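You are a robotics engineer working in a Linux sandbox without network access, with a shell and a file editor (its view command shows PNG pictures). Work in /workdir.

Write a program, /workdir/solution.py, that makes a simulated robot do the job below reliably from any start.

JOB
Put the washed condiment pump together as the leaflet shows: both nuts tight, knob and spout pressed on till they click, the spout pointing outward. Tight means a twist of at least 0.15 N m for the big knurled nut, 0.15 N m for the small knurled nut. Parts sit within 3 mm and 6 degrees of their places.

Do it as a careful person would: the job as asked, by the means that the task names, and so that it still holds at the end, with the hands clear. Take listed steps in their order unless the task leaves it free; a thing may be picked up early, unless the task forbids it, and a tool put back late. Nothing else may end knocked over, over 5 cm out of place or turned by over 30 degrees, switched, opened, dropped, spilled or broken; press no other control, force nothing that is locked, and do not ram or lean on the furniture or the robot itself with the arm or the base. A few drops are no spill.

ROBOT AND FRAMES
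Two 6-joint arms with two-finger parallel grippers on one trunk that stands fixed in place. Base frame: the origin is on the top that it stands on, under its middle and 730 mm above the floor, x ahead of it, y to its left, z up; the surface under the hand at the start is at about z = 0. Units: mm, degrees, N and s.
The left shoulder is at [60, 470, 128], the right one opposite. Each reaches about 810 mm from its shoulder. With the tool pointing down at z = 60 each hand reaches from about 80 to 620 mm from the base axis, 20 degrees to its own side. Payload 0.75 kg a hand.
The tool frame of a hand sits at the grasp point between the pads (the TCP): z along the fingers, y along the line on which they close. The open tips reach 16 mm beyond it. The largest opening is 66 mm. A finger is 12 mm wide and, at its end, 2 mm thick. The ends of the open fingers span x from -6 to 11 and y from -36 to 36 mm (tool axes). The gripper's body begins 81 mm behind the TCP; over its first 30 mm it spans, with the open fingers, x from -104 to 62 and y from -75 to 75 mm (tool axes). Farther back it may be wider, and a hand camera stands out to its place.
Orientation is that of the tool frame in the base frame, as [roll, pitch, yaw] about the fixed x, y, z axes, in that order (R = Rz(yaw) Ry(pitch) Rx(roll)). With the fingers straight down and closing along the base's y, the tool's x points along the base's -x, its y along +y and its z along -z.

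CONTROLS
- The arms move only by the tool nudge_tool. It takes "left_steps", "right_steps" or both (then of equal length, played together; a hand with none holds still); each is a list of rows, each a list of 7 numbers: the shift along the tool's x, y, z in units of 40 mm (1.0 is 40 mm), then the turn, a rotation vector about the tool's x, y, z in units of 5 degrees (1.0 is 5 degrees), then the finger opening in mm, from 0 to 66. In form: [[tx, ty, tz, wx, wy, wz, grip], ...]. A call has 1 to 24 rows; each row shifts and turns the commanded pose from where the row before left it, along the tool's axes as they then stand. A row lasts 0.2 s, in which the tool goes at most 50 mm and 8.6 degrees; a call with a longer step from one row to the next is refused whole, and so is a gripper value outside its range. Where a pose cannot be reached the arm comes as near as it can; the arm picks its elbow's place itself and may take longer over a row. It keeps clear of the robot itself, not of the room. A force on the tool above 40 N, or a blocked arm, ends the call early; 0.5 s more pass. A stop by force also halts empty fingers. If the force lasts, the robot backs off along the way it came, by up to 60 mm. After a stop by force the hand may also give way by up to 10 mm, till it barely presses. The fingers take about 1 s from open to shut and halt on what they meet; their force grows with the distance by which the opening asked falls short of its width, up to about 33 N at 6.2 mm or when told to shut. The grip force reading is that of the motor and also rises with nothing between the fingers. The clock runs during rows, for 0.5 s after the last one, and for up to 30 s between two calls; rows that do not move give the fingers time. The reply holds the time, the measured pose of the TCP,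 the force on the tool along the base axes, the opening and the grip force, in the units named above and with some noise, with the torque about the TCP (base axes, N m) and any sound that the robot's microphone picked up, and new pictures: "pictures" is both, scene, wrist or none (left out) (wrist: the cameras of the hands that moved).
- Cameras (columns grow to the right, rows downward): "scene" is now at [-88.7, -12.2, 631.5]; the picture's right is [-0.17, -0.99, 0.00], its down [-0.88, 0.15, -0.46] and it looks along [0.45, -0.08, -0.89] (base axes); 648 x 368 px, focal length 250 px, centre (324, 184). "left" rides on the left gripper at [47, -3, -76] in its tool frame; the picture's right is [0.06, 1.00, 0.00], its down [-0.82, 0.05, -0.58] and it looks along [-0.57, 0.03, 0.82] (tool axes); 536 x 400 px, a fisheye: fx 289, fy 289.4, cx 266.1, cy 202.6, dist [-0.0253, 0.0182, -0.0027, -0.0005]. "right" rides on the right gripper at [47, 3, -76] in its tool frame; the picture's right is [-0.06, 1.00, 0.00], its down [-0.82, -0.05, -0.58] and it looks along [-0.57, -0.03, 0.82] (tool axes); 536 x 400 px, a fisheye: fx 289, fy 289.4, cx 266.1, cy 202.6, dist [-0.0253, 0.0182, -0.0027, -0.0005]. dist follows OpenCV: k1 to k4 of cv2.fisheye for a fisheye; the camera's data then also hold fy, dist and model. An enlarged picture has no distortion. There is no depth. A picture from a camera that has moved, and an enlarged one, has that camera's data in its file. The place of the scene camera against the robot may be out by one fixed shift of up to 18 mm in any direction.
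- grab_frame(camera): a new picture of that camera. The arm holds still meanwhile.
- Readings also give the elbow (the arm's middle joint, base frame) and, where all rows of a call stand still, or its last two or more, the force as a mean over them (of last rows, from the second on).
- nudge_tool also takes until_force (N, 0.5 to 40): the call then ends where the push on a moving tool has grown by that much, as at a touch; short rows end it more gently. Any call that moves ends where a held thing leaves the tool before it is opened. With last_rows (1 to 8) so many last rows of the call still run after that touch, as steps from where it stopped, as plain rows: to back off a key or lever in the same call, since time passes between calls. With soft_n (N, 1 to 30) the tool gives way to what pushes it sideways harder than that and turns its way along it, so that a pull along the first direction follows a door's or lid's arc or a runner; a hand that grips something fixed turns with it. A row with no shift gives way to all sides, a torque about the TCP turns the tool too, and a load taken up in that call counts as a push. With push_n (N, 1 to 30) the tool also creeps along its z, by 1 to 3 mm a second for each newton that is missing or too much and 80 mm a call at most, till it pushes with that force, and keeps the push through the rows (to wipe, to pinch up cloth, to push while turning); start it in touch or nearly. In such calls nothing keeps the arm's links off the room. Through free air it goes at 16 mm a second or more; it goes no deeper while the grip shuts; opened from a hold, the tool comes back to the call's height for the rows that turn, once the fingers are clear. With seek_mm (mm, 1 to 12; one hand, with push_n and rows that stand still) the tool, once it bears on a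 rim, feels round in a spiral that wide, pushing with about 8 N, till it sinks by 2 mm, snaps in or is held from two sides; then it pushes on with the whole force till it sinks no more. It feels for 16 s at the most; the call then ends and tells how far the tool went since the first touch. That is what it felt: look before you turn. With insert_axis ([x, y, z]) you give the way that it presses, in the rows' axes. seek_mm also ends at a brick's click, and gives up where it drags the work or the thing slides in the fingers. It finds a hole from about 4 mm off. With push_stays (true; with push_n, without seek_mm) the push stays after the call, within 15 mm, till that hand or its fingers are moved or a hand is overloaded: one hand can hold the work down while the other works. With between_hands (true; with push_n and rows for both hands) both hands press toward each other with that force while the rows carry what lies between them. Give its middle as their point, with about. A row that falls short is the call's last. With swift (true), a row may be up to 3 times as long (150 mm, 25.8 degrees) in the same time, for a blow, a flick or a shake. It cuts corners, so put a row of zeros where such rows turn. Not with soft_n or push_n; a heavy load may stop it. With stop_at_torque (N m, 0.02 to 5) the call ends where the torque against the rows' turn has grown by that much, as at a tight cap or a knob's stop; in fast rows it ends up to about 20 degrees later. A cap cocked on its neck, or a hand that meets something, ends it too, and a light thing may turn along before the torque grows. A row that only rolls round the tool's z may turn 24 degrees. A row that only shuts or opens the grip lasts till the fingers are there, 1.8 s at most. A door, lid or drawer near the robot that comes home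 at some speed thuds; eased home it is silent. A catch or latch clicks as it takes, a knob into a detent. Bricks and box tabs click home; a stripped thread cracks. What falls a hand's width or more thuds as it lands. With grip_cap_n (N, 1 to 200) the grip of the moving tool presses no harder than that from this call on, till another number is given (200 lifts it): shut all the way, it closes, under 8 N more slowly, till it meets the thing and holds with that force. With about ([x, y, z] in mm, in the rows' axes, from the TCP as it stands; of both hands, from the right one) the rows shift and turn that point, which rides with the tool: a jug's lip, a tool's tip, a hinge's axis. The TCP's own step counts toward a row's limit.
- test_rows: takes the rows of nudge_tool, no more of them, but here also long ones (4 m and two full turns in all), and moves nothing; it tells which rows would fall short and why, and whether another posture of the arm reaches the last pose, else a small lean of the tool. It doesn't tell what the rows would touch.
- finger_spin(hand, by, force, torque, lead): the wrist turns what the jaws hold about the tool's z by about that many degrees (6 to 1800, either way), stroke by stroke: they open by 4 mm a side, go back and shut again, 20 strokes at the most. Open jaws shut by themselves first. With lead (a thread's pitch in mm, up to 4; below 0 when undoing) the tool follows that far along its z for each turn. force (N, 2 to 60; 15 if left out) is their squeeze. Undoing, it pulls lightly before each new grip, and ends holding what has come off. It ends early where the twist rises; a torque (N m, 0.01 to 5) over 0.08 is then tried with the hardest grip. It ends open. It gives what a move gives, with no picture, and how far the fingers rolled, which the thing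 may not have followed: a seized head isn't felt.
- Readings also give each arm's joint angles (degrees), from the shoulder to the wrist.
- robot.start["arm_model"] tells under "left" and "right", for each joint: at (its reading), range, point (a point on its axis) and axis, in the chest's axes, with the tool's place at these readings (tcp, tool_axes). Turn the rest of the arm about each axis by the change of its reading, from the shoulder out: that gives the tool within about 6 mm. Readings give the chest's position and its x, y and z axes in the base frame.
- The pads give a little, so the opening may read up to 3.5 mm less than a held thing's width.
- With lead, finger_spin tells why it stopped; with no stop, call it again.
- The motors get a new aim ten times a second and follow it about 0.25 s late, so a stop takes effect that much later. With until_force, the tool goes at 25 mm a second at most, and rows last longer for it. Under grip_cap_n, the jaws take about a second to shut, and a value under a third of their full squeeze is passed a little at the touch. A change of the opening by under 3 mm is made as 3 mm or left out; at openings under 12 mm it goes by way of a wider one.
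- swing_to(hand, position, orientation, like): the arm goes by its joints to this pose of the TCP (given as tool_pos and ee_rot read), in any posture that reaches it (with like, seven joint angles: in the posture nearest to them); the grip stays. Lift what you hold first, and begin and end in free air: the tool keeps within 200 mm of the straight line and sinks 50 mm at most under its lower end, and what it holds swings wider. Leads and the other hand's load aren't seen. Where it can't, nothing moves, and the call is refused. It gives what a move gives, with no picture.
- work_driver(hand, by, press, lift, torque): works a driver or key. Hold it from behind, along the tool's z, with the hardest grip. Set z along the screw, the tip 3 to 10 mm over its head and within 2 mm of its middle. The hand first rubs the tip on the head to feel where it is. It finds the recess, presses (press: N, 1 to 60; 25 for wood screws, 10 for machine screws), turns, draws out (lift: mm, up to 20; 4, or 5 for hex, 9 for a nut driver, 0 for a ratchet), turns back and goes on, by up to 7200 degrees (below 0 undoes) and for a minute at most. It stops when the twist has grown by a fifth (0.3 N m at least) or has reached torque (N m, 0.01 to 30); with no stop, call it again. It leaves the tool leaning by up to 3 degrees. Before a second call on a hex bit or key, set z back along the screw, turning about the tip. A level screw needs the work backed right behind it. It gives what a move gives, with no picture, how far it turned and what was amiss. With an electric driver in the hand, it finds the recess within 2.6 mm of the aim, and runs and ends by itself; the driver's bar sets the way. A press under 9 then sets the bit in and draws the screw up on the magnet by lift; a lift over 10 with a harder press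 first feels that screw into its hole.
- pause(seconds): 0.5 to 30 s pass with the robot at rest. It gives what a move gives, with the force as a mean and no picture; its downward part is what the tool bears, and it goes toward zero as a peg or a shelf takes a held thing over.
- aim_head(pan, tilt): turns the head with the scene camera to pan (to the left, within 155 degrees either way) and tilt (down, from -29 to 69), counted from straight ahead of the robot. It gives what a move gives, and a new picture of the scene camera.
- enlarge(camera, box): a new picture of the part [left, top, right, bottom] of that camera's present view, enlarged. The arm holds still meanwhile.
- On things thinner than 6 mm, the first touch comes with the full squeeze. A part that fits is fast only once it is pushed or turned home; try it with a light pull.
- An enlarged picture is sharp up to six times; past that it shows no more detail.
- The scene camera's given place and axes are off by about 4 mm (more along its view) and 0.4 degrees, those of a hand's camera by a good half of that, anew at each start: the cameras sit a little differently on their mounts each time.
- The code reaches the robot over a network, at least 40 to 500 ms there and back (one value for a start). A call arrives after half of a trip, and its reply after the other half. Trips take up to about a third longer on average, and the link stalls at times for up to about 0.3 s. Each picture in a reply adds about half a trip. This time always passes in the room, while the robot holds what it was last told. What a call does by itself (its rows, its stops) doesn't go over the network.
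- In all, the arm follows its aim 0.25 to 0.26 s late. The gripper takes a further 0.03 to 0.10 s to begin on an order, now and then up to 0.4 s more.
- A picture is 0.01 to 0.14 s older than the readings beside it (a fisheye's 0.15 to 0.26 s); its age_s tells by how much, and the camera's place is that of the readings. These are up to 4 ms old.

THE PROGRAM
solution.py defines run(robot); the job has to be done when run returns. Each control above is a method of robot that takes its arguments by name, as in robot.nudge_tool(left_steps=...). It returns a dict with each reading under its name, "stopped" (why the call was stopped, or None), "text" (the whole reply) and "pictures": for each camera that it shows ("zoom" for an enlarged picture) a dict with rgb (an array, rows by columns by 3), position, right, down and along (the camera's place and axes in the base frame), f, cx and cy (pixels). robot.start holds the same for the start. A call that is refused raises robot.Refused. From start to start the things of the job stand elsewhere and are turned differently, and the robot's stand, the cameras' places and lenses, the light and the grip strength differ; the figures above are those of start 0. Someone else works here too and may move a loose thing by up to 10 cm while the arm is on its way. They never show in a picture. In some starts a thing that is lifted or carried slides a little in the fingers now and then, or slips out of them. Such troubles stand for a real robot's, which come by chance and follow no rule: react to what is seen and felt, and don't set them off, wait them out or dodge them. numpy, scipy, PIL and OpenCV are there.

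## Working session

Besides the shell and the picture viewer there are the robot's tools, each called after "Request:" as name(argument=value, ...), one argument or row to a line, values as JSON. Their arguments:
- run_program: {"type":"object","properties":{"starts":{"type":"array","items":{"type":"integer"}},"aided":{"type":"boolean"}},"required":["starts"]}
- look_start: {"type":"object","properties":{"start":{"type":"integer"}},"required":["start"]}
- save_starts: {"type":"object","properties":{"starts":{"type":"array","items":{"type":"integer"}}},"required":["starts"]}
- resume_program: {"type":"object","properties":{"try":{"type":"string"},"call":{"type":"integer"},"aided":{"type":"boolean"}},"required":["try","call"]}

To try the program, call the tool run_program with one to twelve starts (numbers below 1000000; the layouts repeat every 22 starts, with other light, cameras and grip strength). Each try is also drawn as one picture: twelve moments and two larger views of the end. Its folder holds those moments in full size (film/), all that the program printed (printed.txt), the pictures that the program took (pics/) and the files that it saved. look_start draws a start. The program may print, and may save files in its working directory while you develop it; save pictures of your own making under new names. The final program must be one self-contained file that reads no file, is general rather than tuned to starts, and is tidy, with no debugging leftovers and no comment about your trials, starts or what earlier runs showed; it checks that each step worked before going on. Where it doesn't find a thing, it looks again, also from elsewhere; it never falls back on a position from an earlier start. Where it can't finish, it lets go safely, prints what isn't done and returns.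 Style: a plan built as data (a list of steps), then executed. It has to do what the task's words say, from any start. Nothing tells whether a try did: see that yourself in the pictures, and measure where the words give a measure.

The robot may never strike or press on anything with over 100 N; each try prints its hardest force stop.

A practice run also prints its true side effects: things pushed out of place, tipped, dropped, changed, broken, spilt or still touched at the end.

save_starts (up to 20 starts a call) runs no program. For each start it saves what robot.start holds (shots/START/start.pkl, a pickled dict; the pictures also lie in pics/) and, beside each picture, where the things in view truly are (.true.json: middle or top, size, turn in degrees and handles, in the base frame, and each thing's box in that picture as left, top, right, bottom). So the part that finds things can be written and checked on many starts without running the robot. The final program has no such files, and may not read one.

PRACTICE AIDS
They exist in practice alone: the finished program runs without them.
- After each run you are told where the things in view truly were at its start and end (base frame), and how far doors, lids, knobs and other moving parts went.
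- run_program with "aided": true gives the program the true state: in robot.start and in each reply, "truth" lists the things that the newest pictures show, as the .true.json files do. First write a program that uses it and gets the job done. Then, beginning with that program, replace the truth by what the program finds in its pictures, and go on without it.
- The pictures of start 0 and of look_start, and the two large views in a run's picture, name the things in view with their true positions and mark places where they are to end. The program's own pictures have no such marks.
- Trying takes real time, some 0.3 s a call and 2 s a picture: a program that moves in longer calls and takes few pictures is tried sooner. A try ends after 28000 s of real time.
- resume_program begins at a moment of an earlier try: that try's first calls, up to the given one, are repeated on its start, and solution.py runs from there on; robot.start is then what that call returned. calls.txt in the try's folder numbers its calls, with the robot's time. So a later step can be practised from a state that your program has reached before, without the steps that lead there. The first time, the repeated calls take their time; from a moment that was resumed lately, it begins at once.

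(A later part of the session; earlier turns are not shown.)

View /workdir/pics/z2.png

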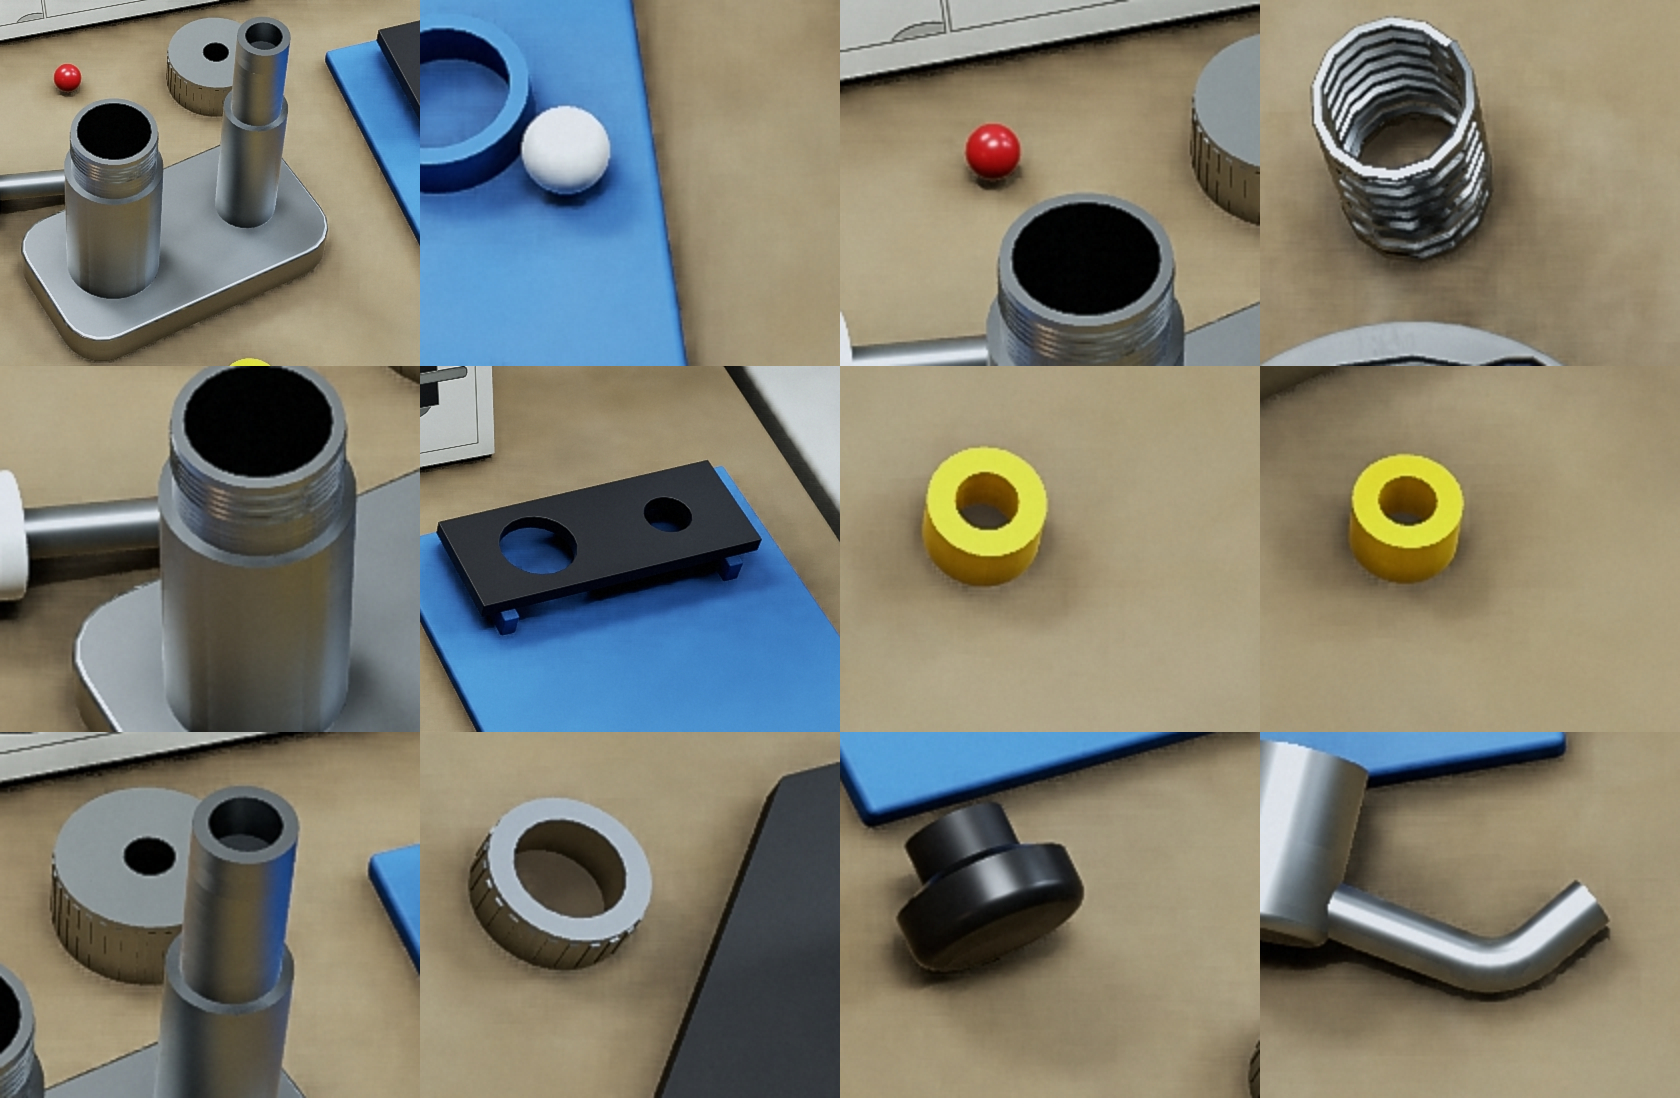

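View /workdir/pics/z18.png

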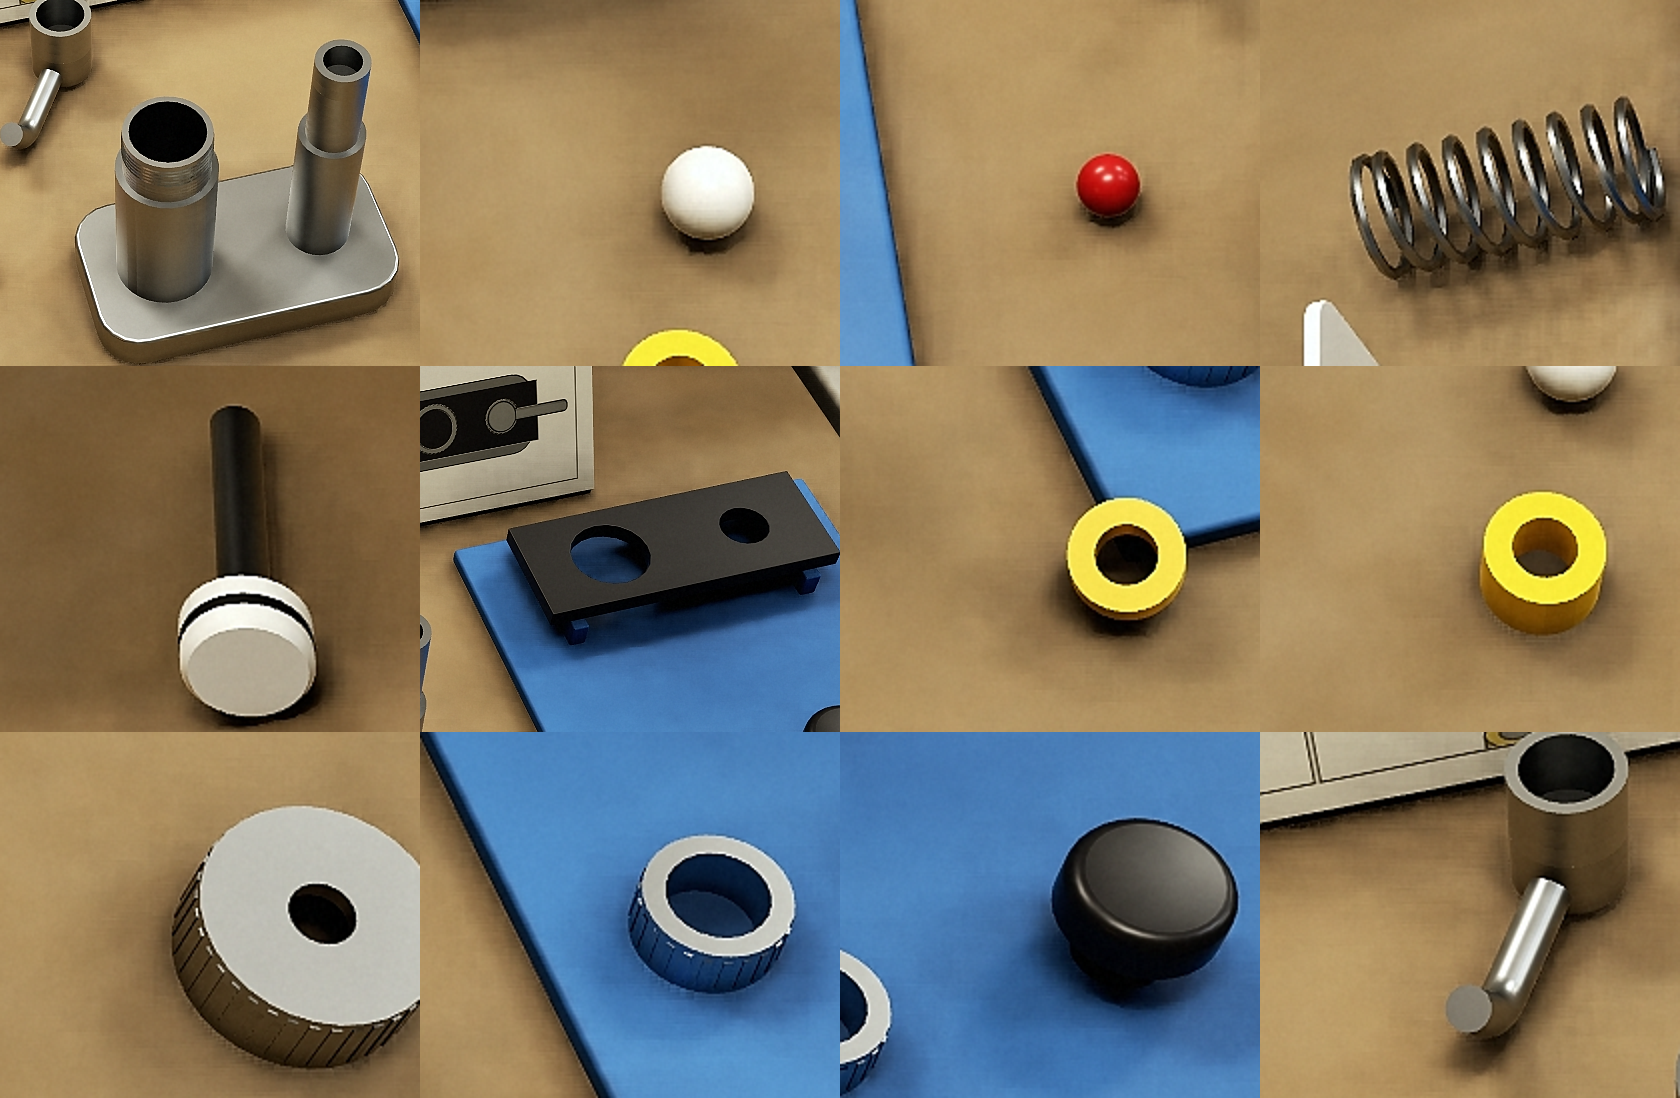

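```bash
mkdir -p /workdir/dev; cd /workdir; cat > dev/base.py <<'EOF'
import numpy as np, pickle, time
from scipy.spatial.transform import Rotation as Rot
def rpy(a): return Rot.from_euler('xyz',a,degrees=True).as_matrix()
def rv(v): return Rot.from_rotvec(np.radians(v)).as_matrix()
def logr(R): return np.degrees(Rot.from_matrix(R).as_rotvec())
DOWN=np.diag([-1.,1,-1])
class Rec:
    def __init__(s,robot):
        s.r=robot; s.last=robot.start; s.log=[('start',{},robot.start)]; s.f=open('log.txt','w'); s.grip={h:robot.start[h+'_width'] for h in('left','right')}
    def call(s,name,**k):
        t=time.time()
        r=getattr(s.r,name)(**k); s.log.append((name,k,r))
        if 'time_s' in r and 'right_tool_pos' in r: s.last=r
        return r
    def p(s,*a): print(*a,file=s.f,flush=True)
    def save(s): pickle.dump(s.log,open('rec.pkl','wb'))
    def pose(s,h): return np.array(s.last[h+'_tool_pos']),rpy(s.last[h+'_ee_rot'])
    def rows(s,h,p,R,grip=None,step=30,ang=6,hold=0):
        p0,R0=s.pose(h)
        if grip is not None: s.grip[h]=grip
        w=logr(R0.T@R); d=np.array(p)-p0
        n=int(max(1,np.ceil(np.linalg.norm(d)/step),np.ceil(np.linalg.norm(w)/ang)))
        rows=[]
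        for i in range(n):
            Ri=R0@rv(w*i/n)
            rows.append([*(Ri.T@d/n/40),*(w/n/5),s.grip[h]])
        rows+=[[0,0,0,0,0,0,s.grip[h]]]*hold
        return [[float(x) for x in r] for r in rows]
    def move(s,h,p,R,grip=None,step=30,ang=6,hold=0,**k):
        rows=s.rows(h,p,R,grip,step,ang,hold)
        while rows:
            r=s.call('nudge_tool',**{h+'_steps':rows[:24]},**k); rows=rows[24:]
        return r
    def err(s,h,p,R):
        p0,R0=s.pose(h); return np.round(p0-p,1),np.round(logr(R0@R.T),1)
EOF
cat > solution.py <<'EOF'
import sys; sys.path.insert(0,'/workdir/dev')
from base import *
def run(robot):
    R=Rec(robot)
    # scene mosaic
    R.call('aim_head',pan=-15,tilt=57)
    for v in range(90,290,90):
        for u in range(190,500,150):
            R.call('enlarge',camera='scene',box=[u,v,u+162,v+92])
    h='right'
    def go(p,Rm,pic=True):
        for i in range(3):
            r=R.move(h,p,Rm)
            R.p(p,i,R.err(h,p,Rm),r[h+'_ft_force'],r['time_s'],r['stopped'])
        if i and pic:
            R.call('pause',seconds=0.5)
            R.call('grab_frame',camera=h)
    Z=lambda a:rv([0,0,a])
    go([250,-250,250],DOWN)
    R.p(R.last['text'])
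    go([300,-200,200],DOWN)
    go([300,-200,200],Z(45)@DOWN)
    go([300,-200,200],Z(90)@DOWN)
    go([300,-200,200],Z(-45)@DOWN)
    go([300,-200,200],Z(-90)@DOWN)
    go([300,-200,200],DOWN)
    go([300,-200,200],rv([0,30,0])@DOWN)
    go([300,-200,200],rv([0,-30,0])@DOWN)
    go([300,-200,200],rv([30,0,0])@DOWN)
    go([300,-200,200],rv([-30,0,0])@DOWN)
    go([250,-50,200],DOWN)
    go([250,0,150],DOWN)
    go([250,-350,150],DOWN)
    go([400,-350,150],DOWN)
    go([300,-200,200],DOWN)
    R.call('grab_frame',camera='scene')
    r=R.call('enlarge',camera=h,box=[166,100,366,300]); R.p(r['text'],{k:(v if k!='rgb' else v.shape) for k,v in r['pictures']['zoom'].items()})
    # small steps
    for d in [1,1,1,1,1,1,-1,-1,-1,-1,-1,-1,-1,-1]:
        r=R.call('nudge_tool',right_steps=[[d/40,0,0,0,0,0,66]]); R.p('dx',d,r['right_tool_pos'],r['right_ee_rot'],r['right_ft_force'])
    for d in [1,1,1,1,1,1,-1,-1,-1,-1,-1,-1,-1,-1]:
        r=R.call('nudge_tool',right_steps=[[0,0,d/40,0,0,0,66]]); R.p('dz',d,r['right_tool_pos'],r['right_ee_rot'],r['right_ft_force'])
    R.save()
EOF
```

```text
(no output)
```

Request:
run_program(
  starts=[0],
  aided=true,
)

```text
start 0: the program crashed; ended at 2 s after 4 calls; force stops 0; side effects: none; picture: runs/004_start0/film.png
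truly, at the start (base frame, mm): pump body middle [364.0, -208.0, 64.0], turned -5.0 degrees; inlet ball middle [406.0, -9.0, 18.0], turned 36.0 degrees; outlet ball middle [464.0, -43.0, 7.0], turned -135.0 degrees; spring middle [428.0, 75.0, 37.0], turned -17.0 degrees; plunger middle [116.0, 1.0, 49.0], turned -24.0 degrees; cover plate middle [451.0, -407.0, 24.0], turned -91.0 degrees; portion collar middle [267.0, -455.0, 16.0], turned 30.0 degrees; portion collar middle [467.0, -265.0, 8.0], turned 19.0 degrees; big knurled nut middle [231.0, -126.0, 11.0], turned -151.0 degrees; small knurled nut middle [331.0, -313.0, 15.0], turned -177.0 degrees; plunger knob middle [213.0, -224.0, 13.0], turned 66.0 degrees; pump spout middle [511.0, 121.0, 17.0], turned 95.0 degrees; divider middle [334.0, 380.0, 36.0], turned -90.0 degrees; dispenser lid middle [439.0, 540.0, 18.0], turned -90.0 degrees; divider middle [334.0, 347.0, 36.0], turned -90.0 degrees; label dispenser middle [304.0, 540.0, 35.0], turned -90.0 degrees
truly, at the end (base frame, mm): pump body middle [364.0, -208.0, 64.0], turned -5.0 degrees; inlet ball middle [406.0, -9.0, 18.0], turned 36.0 degrees; outlet ball middle [464.0, -43.0, 7.0], turned -135.0 degrees; spring middle [428.0, 75.0, 37.0], turned -17.0 degrees; plunger middle [116.0, 1.0, 49.0], turned -24.0 degrees; cover plate middle [451.0, -407.0, 24.0], turned -91.0 degrees; portion collar middle [267.0, -455.0, 16.0], turned 30.0 degrees; portion collar middle [467.0, -265.0, 8.0], turned 19.0 degrees; big knurled nut middle [231.0, -126.0, 11.0], turned -151.0 degrees; small knurled nut middle [331.0, -313.0, 15.0], turned -177.0 degrees; plunger knob middle [213.0, -224.0, 13.0], turned 66.0 degrees; pump spout middle [511.0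, 121.0, 17.0], turned 95.0 degrees; divider middle [334.0, 380.0, 36.0], turned -90.0 degrees; dispenser lid middle [439.0, 540.0, 18.0], turned -90.0 degrees; divider middle [334.0, 347.0, 36.0], turned -90.0 degrees; label dispenser middle [304.0, 540.0, 35.0], turned -90.0 degrees
Traceback (most recent call last):
  File "solution.py", line 9, in run
    R.call('enlarge',camera='scene',box=[u,v,u+162,v+92])
    ~~~~~~^^^^^^^^^^^^^^^^^^^^^^^^^^^^^^^^^^^^^^^^^^^^^^^
  File "/workdir/dev/base.py", line 12, in call
    r=getattr(s.r,name)(**k); s.log.append((name,k,r))
Refused: 652 is not a number from 0 to 648
```

```bash
cd /workdir; sed -i 's/for u in range(190,500,150)/for u in range(170,480,150)/' solution.py
```

```text
(no output)
```

Request:
run_program(
  starts=[0],
  aided=true,
)

```text
start 0: the program ran to its end; ended at 107 s after 120 calls; force stops 0; side effects: none; picture: runs/005_start0/film.png
truly, at the start (base frame, mm): pump body middle [364.0, -208.0, 64.0], turned -5.0 degrees; inlet ball middle [406.0, -9.0, 18.0], turned 36.0 degrees; outlet ball middle [464.0, -43.0, 7.0], turned -135.0 degrees; spring middle [428.0, 75.0, 37.0], turned -17.0 degrees; plunger middle [116.0, 1.0, 49.0], turned -24.0 degrees; cover plate middle [451.0, -407.0, 24.0], turned -91.0 degrees; portion collar middle [267.0, -455.0, 16.0], turned 30.0 degrees; portion collar middle [467.0, -265.0, 8.0], turned 19.0 degrees; big knurled nut middle [231.0, -126.0, 11.0], turned -151.0 degrees; small knurled nut middle [331.0, -313.0, 15.0], turned -177.0 degrees; plunger knob middle [213.0, -224.0, 13.0], turned 66.0 degrees; pump spout middle [511.0, 121.0, 17.0], turned 95.0 degrees; divider middle [334.0, 380.0, 36.0], turned -90.0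 degrees; dispenser lid middle [439.0, 540.0, 18.0], turned -90.0 degrees; divider middle [334.0, 347.0, 36.0], turned -90.0 degrees; label dispenser middle [304.0, 540.0, 35.0], turned -90.0 degrees
truly, at the end (base frame, mm): pump body middle [364.0, -208.0, 64.0], turned -5.0 degrees; inlet ball middle [406.0, -9.0, 18.0], turned 36.0 degrees; outlet ball middle [464.0, -43.0, 7.0], turned -135.0 degrees; spring middle [428.0, 75.0, 37.0], turned -17.0 degrees; plunger middle [116.0, 1.0, 49.0], turned -24.0 degrees; cover plate middle [451.0, -407.0, 24.0], turned -91.0 degrees; portion collar middle [267.0, -455.0, 16.0], turned 30.0 degrees; portion collar middle [467.0, -265.0, 8.0], turned 19.0 degrees; big knurled nut middle [231.0, -126.0, 11.0], turned -151.0 degrees; small knurled nut middle [331.0, -313.0, 15.0], turned -177.0 degrees; plunger knob middle [213.0, -224.0, 13.0], turned 66.0 degrees; pump spout middle [511.0, 121.0, 17.0], turned 95.0 degrees; divider middle [334.0, 380.0, 36.0], turned -90.0 degrees; dispenser lid middle [439.0, 540.0, 18.0], turned -90.0 degrees; divider middle [334.0, 347.0, 36.0], turned -90.0 degrees; label dispenser middle [304.0, 540.0, 35.0], turned -90.0 degrees
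```

```bash
cd /workdir; cat runs/005_start0/log.txt; ls runs/005_start0/pics | tr '\n' ' '
```

```text
[250, -250, 250] 0 (array([-1.1, -0.8, -0.4]), array([-0.6,  0.3,  0. ])) [-2.3, -4.0, -2.1] 4.1 None
[250, -250, 250] 1 (array([ 0.7,  1. , -0.4]), array([-0.2, -0. ,  0. ])) [-0.9, 0.3, -0.6] 4.8 None
[250, -250, 250] 2 (array([ 1.2,  1.2, -0.5]), array([-0.1, -0.1, -0. ])) [3.5, 3.0, 2.9] 5.6 None
time_s: 6.7
left_tool_pos: [395.1, 469.6, 203.1]
left_ee_rot: [179.8, -0.8, 180.0]
left_ft_force: [1.1, -0.2, 0.8]
left_mean force: [1.41, -0.22, 0.91]
left_moment: [0.09, 0.08, 0.0]
left_width: 66.0
left_gripper_force: 0.0
left_joint angles: [0.1, -3.8, 0.0, 99.3, -0.2, 85.4, 0.1]
left_elbow: [99.0, 469.9, 430.9]
right_tool_pos: [251.1, -248.9, 249.4]
right_ee_rot: [-179.9, 0.1, -180.0]
right_ft_force: [2.4, 2.8, 1.7]
right_mean force: [3.26, 3.36, 2.5]
right_moment: [-0.15, 0.08, 0.02]
right_width: 66.0
right_gripper_force: 0.1
right_joint angles: [49.2, -12.6, 0.0, 99.7, -0.1, 92.9, 49.2]
right_elbow: [54.8, -476.2, 433.9]
chest position: [0.1, -0.1, 128.0]
chest axes: [[1.0, 0.0, 0.0], [0.0, 1.0, 0.0], [0.0, 0.0, 1.0]]
head pan, tilt: [-14.9, 57.0]
[300, -200, 200] 0 (array([-4.9, -3.3,  0.5]), array([-0.1, -0. ,  0. ])) [-3.6, -3.0, -1.8] 8.0 None
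[300, -200, 200] 1 (array([0.8, 1. , 0.5]), array([ 0.2, -0.2,  0.1])) [-3.7, -4.6, -1.2] 8.8 None
[300, -200, 200] 2 (array([1.8, 0.6, 0.5]), array([0.4, 0. , 0.1])) [-4.3, -3.5, -2.9] 9.6 None
[300, -200, 200] 0 (array([ 2.1,  0.4, -0.5]), array([-0.1, -0.1, -0.8])) [-0.8, -1.8, -1.1] 12.9 None
[300, -200, 200] 1 (array([ 1. ,  0.6, -1.4]), array([-0.1,  0.2,  0.6])) [4.3, 3.7, 2.1] 13.8 None
[300, -200, 200] 2 (array([ 0.6,  0.1, -2.2]), array([-0.1,  0.3,  0.1])) [3.9, 2.8, 0.4] 14.6 None
[300, -200, 200] 0 (array([-0.5,  0. , -0.7]), array([-0.3, -0.2, -0.5])) [3.9, 4.4, 1.0] 18.0 None
[300, -200, 200] 1 (array([-0.7,  0.2, -0.6]), array([-0.2, -0.1,  0.3])) [2.6, 2.3, -1.4] 18.8 None
[300, -200, 200] 2 (array([-1.1,  0.2, -0.4]), array([-0.2, -0. ,  0.3])) [1.6, 2.3, -0.9] 19.5 None
[300, -200, 200] 0 (array([-0.5, -0.8,  1.3]), array([-0. ,  0.1,  0.3])) [0.2, -0.7, -1.7] 25.9 None
[300, -200, 200] 1 (array([-0.6, -0.5,  1.5]), array([0.1, 0.2, 0. ])) [0.2, -0.4, -0.8] 26.7 None
[300, -200, 200] 2 (array([0.8, 0.4, 1.5]), array([ 0.4, -0.2, -0.5])) [3.1, 3.9, 1.4] 27.5 None
[300, -200, 200] 0 (array([1.2, 0.4, 0.7]), array([ 0.3, -0.3,  0.3])) [-0.7, -1.1, -0.3] 30.9 None
[300, -200, 200] 1 (array([0.3, 0.2, 0.8]), array([ 0.2, -0.2, -0.1])) [-1.2, -2.2, -0.7] 31.7 None
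[300, -200, 200] 2 (array([0. , 0.1, 0.7]), array([ 0.1, -0.1, -0.1])) [-1.5, -1.7, -0.7] 32.4 None
[300, -200, 200] 0 (array([-1.8,  0.4, -0.5]), array([-0.2,  0.3,  0. ])) [-0.5, -0.8, 1.3] 37.6 None
[300, -200, 200] 1 (array([-1.2,  0.1, -0.5]), array([-0. ,  0.3,  0.2])) [-0.6, -0.1, -0.3] 38.4 None
[300, -200, 200] 2 (array([ 0.3, -0.5, -0.7]), array([-0.2,  0. , -0.1])) [-2.2, -3.1, 0.2] 39.2 None
[300, -200, 200] 0 (array([ 0.9, -0.9,  1.2]), array([-0.2, -0.5, -0.1])) [-5.9, -4.2, -2.1] 42.1 None
[300, -200, 200] 1 (array([0.1, 0.2, 0.6]), array([ 0.3,  0.2, -0.2])) [-4.6, -3.0, -1.1] 42.9 None
[300, -200, 200] 2 (array([ 0.8, -0.3, -0.1]), array([ 0.1,  0.2, -0.1])) [-5.6, -4.9, -2.7] 43.7 None
[300, -200, 200] 0 (array([-0.9,  2.9, -4.6]), array([-0.5,  0.4,  0.2])) [3.0, 5.4, 0.9] 47.6 None
[300, -200, 200] 1 (array([-0.3,  0.3,  0.6]), array([ 0.2, -0.4, -0.1])) [3.1, 6.4, 1.5] 48.4 None
[300, -200, 200] 2 (array([-0.8, -0.8, -0.6]), array([0., 0., 0.])) [1.5, 2.4, -1.9] 49.2 None
[300, -200, 200] 0 (array([ 2.9, -0.1,  6.7]), array([ 0.5, -0.9, -0.3])) [0.6, 1.3, 1.9] 52.6 None
[300, -200, 200] 1 (array([-0.8, -0.8,  0.6]), array([0.3, 0. , 0.3])) [-1.0, 0.5, 1.7] 53.4 None
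[300, -200, 200] 2 (array([-1. , -1.2, -2.5]), array([-0. ,  0.4,  0.4])) [-2.7, -1.5, -0.3] 54.2 None
[300, -200, 200] 0 (array([-0.3, -0.9, -0.6]), array([ 0. ,  0.4, -0.3])) [-4.2, -6.2, -3.0] 58.1 None
[300, -200, 200] 1 (array([-0.1,  0.9, -0.9]), array([-0.4,  0.1,  0. ])) [0.9, -1.4, 0.8] 58.9 None
[300, -200, 200] 2 (array([ 0.1,  0.9, -0.9]), array([-0.4,  0. , -0. ])) [-1.5, -0.9, -0.9] 59.7 None
[250, -50, 200] 0 (array([ 0.6, -1.3,  1.3]), array([-0.5, -0.2, -0. ])) [-2.0, -6.7, -2.1] 62.7 None
[250, -50, 200] 1 (array([0.8, 1.8, 1.2]), array([ 0.4, -0.4,  0. ])) [-0.4, 0.2, 1.3] 63.5 None
[250, -50, 200] 2 (array([-1. ,  1.8, -0.5]), array([ 0.4, -0. , -0. ])) [0.5, 3.1, 2.1] 64.2 None
[250, 0, 150] 0 (array([ 0.8, -4.5,  0.4]), array([-0.2,  0.3,  0. ])) [-2.8, -8.4, -1.4] 66.6 None
[250, 0, 150] 1 (array([-0.6,  0.6, -1.7]), array([0., 0., 0.])) [-2.0, -9.0, -1.5] 67.4 None
[250, 0, 150] 2 (array([-0.4,  1.3, -0.7]), array([ 0.1, -0.1,  0.1])) [-3.7, -8.5, -3.1] 68.2 None
[250, -350, 150] 0 (array([ 1.6,  4.1, -1.1]), array([ 0.6,  0.2, -0. ])) [4.1, 3.0, 1.3] 72.4 None
[250, -350, 150] 1 (array([-1.1, -0.3,  1. ]), array([ 0. , -0.1,  0.2])) [3.4, 2.9, 1.0] 73.2 None
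[250, -350, 150] 2 (array([-0.7, -1.1,  0.9]), array([-0. , -0.1, -0.1])) [2.9, 1.5, 1.4] 73.9 None
[400, -350, 150] 0 (array([-6.1, -3.6, -1.2]), array([-0.1,  0.1, -0.3])) [-5.0, -1.4, -2.4] 77.0 None
[400, -350, 150] 1 (array([ 1.7, -0.8, -0.2]), array([-0.1,  0.2, -0.3])) [-5.0, -2.5, -2.2] 77.8 None
[400, -350, 150] 2 (array([1.6, 0.6, 0. ]), array([-0.1,  0.4,  0.2])) [-0.8, -1.1, -0.2] 78.7 None
[300, -200, 200] 0 (array([ 1.3,  0.4, -1.2]), array([ 0. , -0.3,  0.2])) [-3.7, -4.5, -3.1] 81.8 None
[300, -200, 200] 1 (array([ 0.9,  0.7, -0.9]), array([-0.1, -0.2,  0.1])) [-0.7, -1.3, -1.9] 82.6 None
[300, -200, 200] 2 (array([-0.6,  0.6, -0.9]), array([-0.2,  0.2, -0.1])) [0.2, 0.7, -1.9] 83.4 None
2.44 times; it has an f, cx and cy of its own {'position': array([ 253.2, -195.1,  274. ]), 'right': array([ 0.0619,  0.9981, -0.0029]), 'down': array([ 0.8192, -0.049 ,  0.5715]), 'along': array([ 0.5703, -0.0378, -0.8205]), 'f': 705.6, 'cx': 268.1, 'cy': 275.3, 'age_s': 0.225, 'rgb': (536, 536, 3)}
dx 1 [299.3, -199.5, 199.1] [-179.8, -0.2, 179.8] [3.5, 4.6, 0.8]
dx 1 [298.9, -199.7, 198.6] [-179.8, -0.3, 179.8] [4.9, 4.5, 1.0]
dx 1 [297.2, -199.7, 197.8] [-179.6, -0.4, 179.8] [5.2, 5.6, 2.1]
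dx 1 [295.8, -199.5, 198.0] [-179.6, -0.4, 179.8] [5.5, 5.3, 0.9]
dx 1 [295.1, -200.4, 197.2] [-179.5, -0.5, 179.8] [4.6, 5.2, 2.0]
dx 1 [295.0, -200.4, 197.2] [-179.5, -0.5, 179.8] [5.6, 4.8, 1.5]
dx -1 [295.0, -200.5, 197.2] [-179.5, -0.5, 179.8] [4.7, 5.2, 0.2]
dx -1 [294.9, -200.5, 197.2] [-179.5, -0.5, 179.8] [3.4, 4.5, 1.4]
dx -1 [295.1, -200.7, 197.3] [-179.5, -0.5, 179.8] [-0.8, 1.0, -1.7]
dx -1 [295.2, -200.7, 197.5] [-179.5, -0.4, 179.8] [0.8, 0.6, -1.9]
dx -1 [295.4, -200.6, 197.7] [-179.6, -0.4, 179.8] [-1.9, -1.6, -3.5]
dx -1 [297.1, -201.0, 198.8] [-179.7, -0.3, 179.9] [-3.9, -2.5, -2.2]
dx -1 [298.2, -201.0, 199.7] [-179.9, -0.2, 179.9] [-3.2, -3.5, -2.4]
dx -1 [299.0, -201.0, 200.6] [180.0, -0.1, 179.9] [-4.3, -4.0, -3.1]
dz 1 [299.1, -201.0, 200.7] [180.0, -0.1, 179.9] [-2.5, -3.0, 0.2]
dz 1 [299.2, -200.9, 200.7] [-180.0, 0.0, 179.9] [-1.2, -1.2, -0.3]
dz 1 [299.8, -200.6, 200.7] [179.9, 0.1, 179.9] [-1.4, -0.8, 1.1]
dz 1 [300.3, -200.2, 200.6] [179.8, 0.2, 179.9] [-0.6, 0.0, 2.1]
dz 1 [300.5, -199.9, 200.3] [179.7, 0.2, 179.9] [0.9, 0.7, 2.2]
dz 1 [300.8, -199.6, 199.4] [179.7, 0.2, 179.9] [0.2, 0.2, 2.5]
dz -1 [300.4, -199.9, 198.4] [179.8, 0.1, 179.9] [2.2, 0.8, 2.9]
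dz -1 [300.3, -200.0, 198.3] [179.9, 0.1, 179.9] [-0.2, -0.2, 0.3]
dz -1 [300.3, -200.1, 198.3] [179.9, 0.1, 179.9] [-0.4, 0.8, -0.6]
dz -1 [299.9, -200.7, 198.5] [-180.0, 0.0, 179.9] [-1.4, -0.9, -0.9]
dz -1 [299.8, -201.4, 198.6] [-179.9, -0.2, 179.9] [-4.3, -3.1, -4.5]
dz -1 [299.8, -201.0, 200.0] [-179.9, -0.1, 179.9] [-3.8, -3.2, -3.2]
dz -1 [299.9, -200.8, 201.3] [-179.9, -0.1, 179.9] [-3.1, -3.6, -2.9]
dz -1 [300.2, -200.6, 202.7] [-179.9, -0.1, 179.9] [-3.5, -3.4, -2.9]
000_left.json 000_left.png 000_right.json 000_right.png 000_scene.json 000_scene.png 001_scene.json 001_scene.png 002_zoom.json 002_zoom.png 003_zoom.json 003_zoom.png 004_zoom.json 004_zoom.png 005_zoom.json 005_zoom.png 006_zoom.json 006_zoom.png 007_zoom.json 007_zoom.png 008_zoom.json 008_zoom.png 009_zoom.json 009_zoom.png 010_zoom.json 010_zoom.png 016_right.json 016_right.png 021_right.json 021_right.png 027_right.json 027_right.png 033_right.json 033_right.png 039_right.json 039_right.png 045_right.json 045_right.png 051_right.json 051_right.png 057_right.json 057_right.png 063_right.json 063_right.png 069_right.json 069_right.png 075_right.json 075_right.png 081_right.json 081_right.png 086_right.json 086_right.png 092_right.json 092_right.png 098_right.json 098_right.png 104_right.json 104_right.png 105_scene.json 105_scene.png 106_zoom.json 106_zoom.png 
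```

```bash
cd /workdir; cat > dev/mont.py <<'EOF'
import sys
from PIL import Image
def mont(files,out,cols=3,w=536,h=400):
    rows=(len(files)+cols-1)//cols
    W=Image.new('RGB',(cols*w,rows*h))
    from PIL import ImageDraw
    for k,f in enumerate(files):
        im=Image.open(f).convert('RGB') if isinstance(f,str) else Image.fromarray(f)
        s=min(w/im.width,h/im.height)
        im=im.resize((int(im.width*s),int(im.height*s)),Image.LANCZOS)
        if isinstance(f,str): ImageDraw.Draw(im).text((3,3),f.split('/')[-1],fill=(255,0,255))
        W.paste(im,((k%cols)*w,(k//cols)*h))
    W.save(out)
if __name__=='__main__':
    mont(sys.argv[3:],sys.argv[1],int(sys.argv[2]))
EOF
P=runs/005_start0/pics; python3 dev/mont.py pics/m.png 3 $P/021_right.png $P/033_right.png $P/057_right.png $P/063_right.png $P/105_scene.png $P/106_zoom.png
```

```text
(no output)
```

View /workdir/pics/m.png

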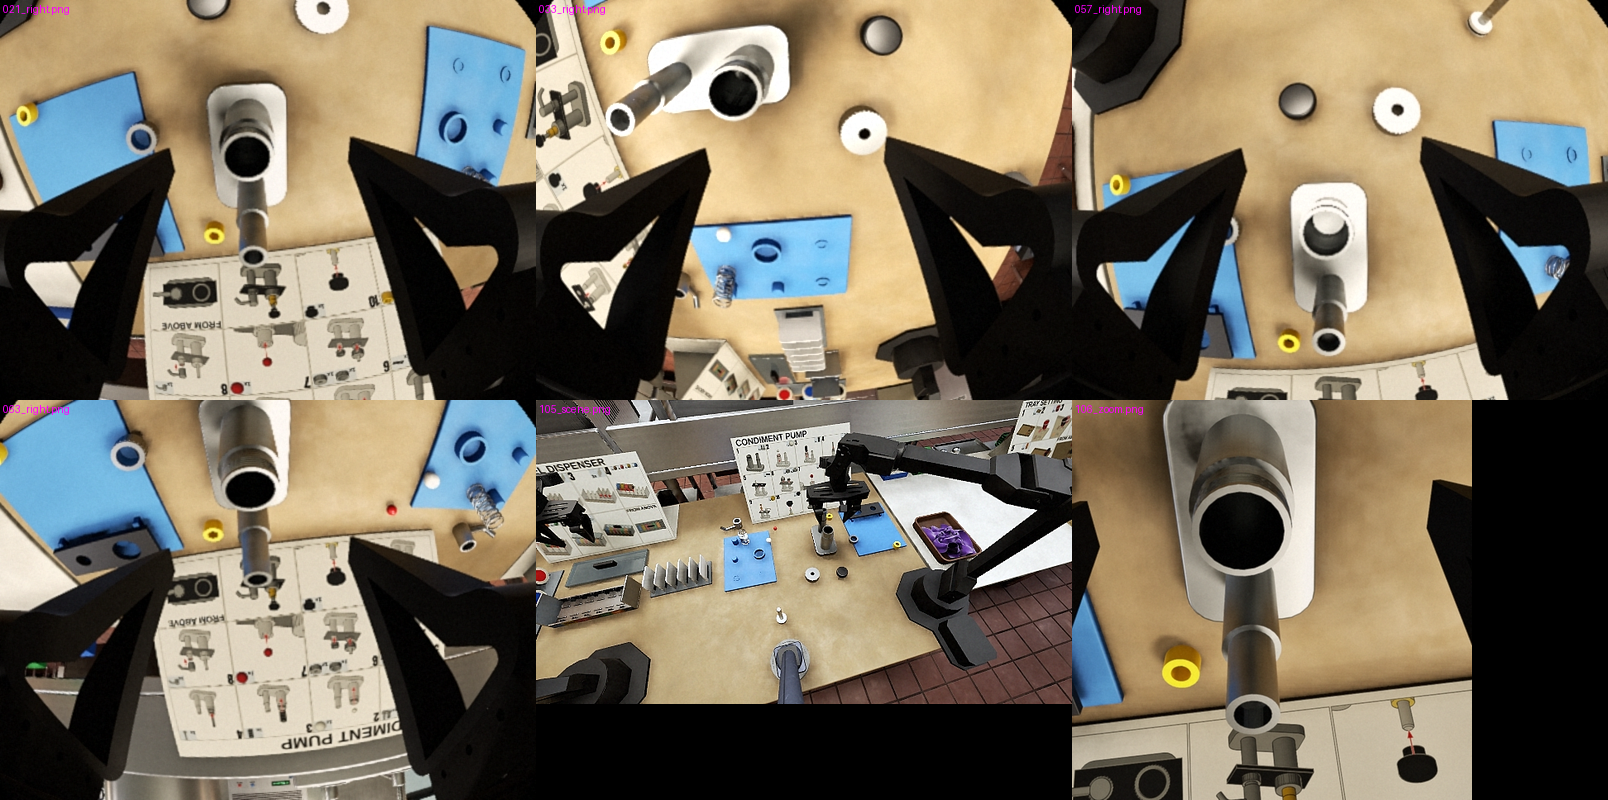

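```bash
cd /workdir; cat > solution.py <<'EOF'
import sys; sys.path.insert(0,'/workdir/dev')
from base import *
def run(robot):
    R=Rec(robot)
    for h,s in(('left',1),('right',-1)):
        p,_=R.pose(h)
        R.move(h,[p[0],p[1],max(p[2],280)],DOWN)
        R.move(h,[330,s*480,290],DOWN)
    r=R.call('aim_head',pan=-15,tilt=60)
    c=r['pictures']['scene']
    # 3x tiles
    for v in (70,170,246):
        for u in (130,320,):
            R.call('enlarge',camera='scene',box=[u,v,u+216,v+122])
    def zoom(P,w=108,h=61):
        d=np.array(P)-c['position']
        u=c['cx']+c['f']*d@c['right']/(d@c['along']); v=c['cy']+c['f']*d@c['down']/(d@c['along'])
        u=int(np.clip(u-w/2,0,648-w)); v=int(np.clip(v-h/2,0,368-h))
        return R.call('enlarge',camera='scene',box=[u,v,u+w,v+h])
    zoom([0,0,0],108,108); zoom([60,470,0],160,160); zoom([60,-470,0],160,160)
    for o in r['truth']:
        if o['name']=='pump body': zoom(o['centre'],108,108)
        if o['name'] in('pump spout','plunger','spring','plunger knob'): zoom(o['centre'])
    R.save()
EOF
```

```text
(no output)
```

Request:
run_program(
  starts=[0,2,4],
  aided=true,
)

```text
start 0: the program ran to its end; ended at 7 s after 19 calls; force stops 0; side effects: none; picture: runs/006_start0/film.png
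truly, at the start (base frame, mm): pump body middle [364.0, -208.0, 64.0], turned -5.0 degrees; inlet ball middle [406.0, -9.0, 18.0], turned 36.0 degrees; outlet ball middle [464.0, -43.0, 7.0], turned -135.0 degrees; spring middle [428.0, 75.0, 37.0], turned -17.0 degrees; plunger middle [116.0, 1.0, 49.0], turned -24.0 degrees; cover plate middle [451.0, -407.0, 24.0], turned -91.0 degrees; portion collar middle [267.0, -455.0, 16.0], turned 30.0 degrees; portion collar middle [467.0, -265.0, 8.0], turned 19.0 degrees; big knurled nut middle [231.0, -126.0, 11.0], turned -151.0 degrees; small knurled nut middle [331.0, -313.0, 15.0], turned -177.0 degrees; plunger knob middle [213.0, -224.0, 13.0], turned 66.0 degrees; pump spout middle [511.0, 121.0, 17.0], turned 95.0 degrees; divider middle [334.0, 380.0, 36.0], turned -90.0 degrees; dispenser lid middle [439.0, 540.0, 18.0], turned -90.0 degrees; divider middle [334.0, 347.0, 36.0], turned -90.0 degrees; label dispenser middle [304.0, 540.0, 35.0], turned -90.0 degrees
truly, at the end (base frame, mm): pump body middle [364.0, -208.0, 64.0], turned -5.0 degrees; inlet ball middle [406.0, -9.0, 18.0], turned 36.0 degrees; outlet ball middle [464.0, -43.0, 7.0], turned -135.0 degrees; spring middle [428.0, 75.0, 37.0], turned -17.0 degrees; plunger middle [116.0, 1.0, 49.0], turned -24.0 degrees; cover plate middle [451.0, -407.0, 24.0], turned -91.0 degrees; portion collar middle [267.0, -455.0, 16.0], turned 30.0 degrees; portion collar middle [467.0, -265.0, 8.0], turned 19.0 degrees; big knurled nut middle [231.0, -126.0, 11.0], turned -151.0 degrees; small knurled nut middle [331.0, -313.0, 15.0], turned -177.0 degrees; plunger knob middle [213.0, -224.0, 13.0], turned 66.0 degrees; pump spout middle [511.0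, 121.0, 17.0], turned 95.0 degrees; divider middle [334.0, 380.0, 36.0], turned -90.0 degrees; label dispenser middle [304.0, 540.0, 35.0], turned -90.0 degrees; divider middle [334.0, 347.0, 36.0], turned -90.0 degrees; drying board middle [377.0, -406.0, 10.0], turned -91.0 degrees

start 2: the program crashed; ended at 0 s after 1 calls; force stops 0; side effects: none; picture: runs/006_start2/film.png
truly, at the start (base frame, mm): pump body middle [366.0, -185.0, 64.0], turned -77.0 degrees; inlet ball middle [336.0, -35.0, 18.0], turned 162.0 degrees; outlet ball middle [483.0, -164.0, 7.0], turned -165.0 degrees; spring middle [82.0, -18.0, 29.0], turned -61.0 degrees; plunger middle [415.0, -142.0, 11.0], turned 33.0 degrees; cover plate middle [429.0, -390.0, 24.0], turned -88.0 degrees; portion collar middle [181.0, -170.0, 8.0], turned -103.0 degrees; portion collar middle [282.0, -195.0, 8.0], turned -121.0 degrees; big knurled nut middle [468.0, -236.0, 11.0], turned 14.0 degrees; small knurled nut middle [152.0, -372.0, 7.0], turned -37.0 degrees; plunger knob middle [210.0, -313.0, 19.0], turned -88.0 degrees; pump spout middle [214.0, -9.0, 13.0], turned -114.0 degrees; divider middle [334.0, 380.0, 36.0], turned -90.0 degrees; dispenser lid middle [439.0, 540.0, 18.0], turned -90.0 degrees; divider middle [334.0, 347.0, 36.0], turned -90.0 degrees; label dispenser middle [304.0, 540.0, 35.0], turned -90.0 degrees
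truly, at the end (base frame, mm): pump body middle [366.0, -185.0, 64.0], turned -77.0 degrees; inlet ball middle [336.0, -35.0, 18.0], turned 162.0 degrees; outlet ball middle [483.0, -164.0, 7.0], turned -165.0 degrees; spring middle [82.0, -18.0, 29.0], turned -61.0 degrees; plunger middle [415.0, -142.0, 11.0], turned 33.0 degrees; cover plate middle [429.0, -390.0, 24.0], turned -88.0 degrees; portion collar middle [181.0, -170.0, 8.0], turned -103.0 degrees; portion collar middle [282.0, -195.0, 8.0], turned -121.0 degrees; big knurled nut middle [468.0, -236.0, 11.0], turned 14.0 degrees; small knurled nut middle [152.0, -372.0, 7.0], turned -37.0 degrees; plunger knob middle [210.0, -313.0, 19.0], turned -88.0 degrees; pump spout middle [214.0, -9.0, 13.0], turned -114.0 degrees; divider middle [334.0, 380.0, 36.0], turned -90.0 degrees; dispenser lid middle [439.0, 540.0, 18.0], turned -90.0 degrees; divider middle [334.0, 347.0, 36.0], turned -90.0 degrees; label dispenser middle [304.0, 540.0, 35.0], turned -90.0 degrees
Traceback (most recent call last):
  File "solution.py", line 7, in run
    R.move(h,[p[0],p[1],max(p[2],280)],DOWN)
    ~~~~~~^^^^^^^^^^^^^^^^^^^^^^^^^^^^^^^^^^
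  File "/workdir/dev/base.py", line 32, in move
    r=s.call('nudge_tool',**{h+'_steps':rows[:24]},**k); rows=rows[24:]
  File "/workdir/dev/base.py", line 12, in call
    r=getattr(s.r,name)(**k); s.log.append((name,k,r))
Refused: 66.1 is not a number from 0 to 66

start 4: the program ran to its end; ended at 9 s after 19 calls; force stops 0; side effects: none; picture: runs/006_start4/film.png
truly, at the start (base frame, mm): pump body middle [175.0, -127.0, 64.0], turned 92.0 degrees; outlet ball middle [430.0, -121.0, 7.0], turned 79.0 degrees; spring middle [345.0, -98.0, 29.0], turned 129.0 degrees; plunger middle [420.0, 201.0, 49.0], turned 132.0 degrees; cover plate middle [373.0, -398.0, 24.0], turned -88.0 degrees; portion collar middle [396.0, -165.0, 8.0], turned -86.0 degrees; portion collar middle [314.0, -296.0, 12.0], turned -165.0 degrees; big knurled nut middle [235.0, -250.0, 11.0], turned -33.0 degrees; small knurled nut middle [341.0, -168.0, 7.0], turned -162.0 degrees; plunger knob middle [546.0, -449.0, 13.0], turned 64.0 degrees; pump spout middle [401.0, 33.0, 19.0], turned 87.0 degrees; divider middle [334.0, 380.0, 36.0], turned -90.0 degrees; dispenser lid middle [439.0, 540.0, 18.0], turned -90.0 degrees; divider middle [334.0, 347.0, 36.0], turned -90.0 degrees; label dispenser middle [304.0, 540.0, 35.0], turned -90.0 degrees; divider middle [334.0, 314.0, 36.0], turned -90.0 degrees
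truly, at the end (base frame, mm): pump body middle [175.0, -127.0, 64.0], turned 92.0 degrees; inlet ball middle [548.0, 92.0, 10.0], turned -87.0 degrees; outlet ball middle [430.0, -121.0, 7.0], turned 79.0 degrees; spring middle [345.0, -98.0, 29.0], turned 129.0 degrees; plunger middle [420.0, 201.0, 49.0], turned 132.0 degrees; cover plate middle [373.0, -398.0, 24.0], turned -88.0 degrees; portion collar middle [396.0, -165.0, 8.0], turned -86.0 degrees; portion collar middle [314.0, -296.0, 12.0], turned -165.0 degrees; big knurled nut middle [235.0, -250.0, 11.0], turned -33.0 degrees; small knurled nut middle [341.0, -168.0, 7.0], turned -162.0 degrees; plunger knob middle [546.0, -449.0, 13.0], turned 64.0 degrees; pump spout middle [401.0, 33.0, 19.0], turned 87.0 degrees; divider middle [334.0, 380.0, 36.0], turned -90.0 degrees; label dispenser middle [304.0, 540.0, 35.0], turned -90.0 degrees; divider middle [334.0, 347.0, 36.0], turned -90.0 degrees; drying board middle [299.0, -401.0, 10.0], turned -88.0 degrees
```

```bash
cd /workdir; P=runs/006_start4/pics; ls $P | grep png | tr '\n' ' '; python3 dev/mont.py pics/m.png 3 $(ls $P/*scene.png | tail -1) $(ls $P/*zoom.png | sed -n '1p;2p;7,12p')
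```

```text
000_left.png 000_right.png 000_scene.png 005_scene.png 006_zoom.png 007_zoom.png 008_zoom.png 009_zoom.png 010_zoom.png 011_zoom.png 012_zoom.png 013_zoom.png 014_zoom.png 015_zoom.png 016_zoom.png 017_zoom.png 018_zoom.png 019_zoom.png 
```

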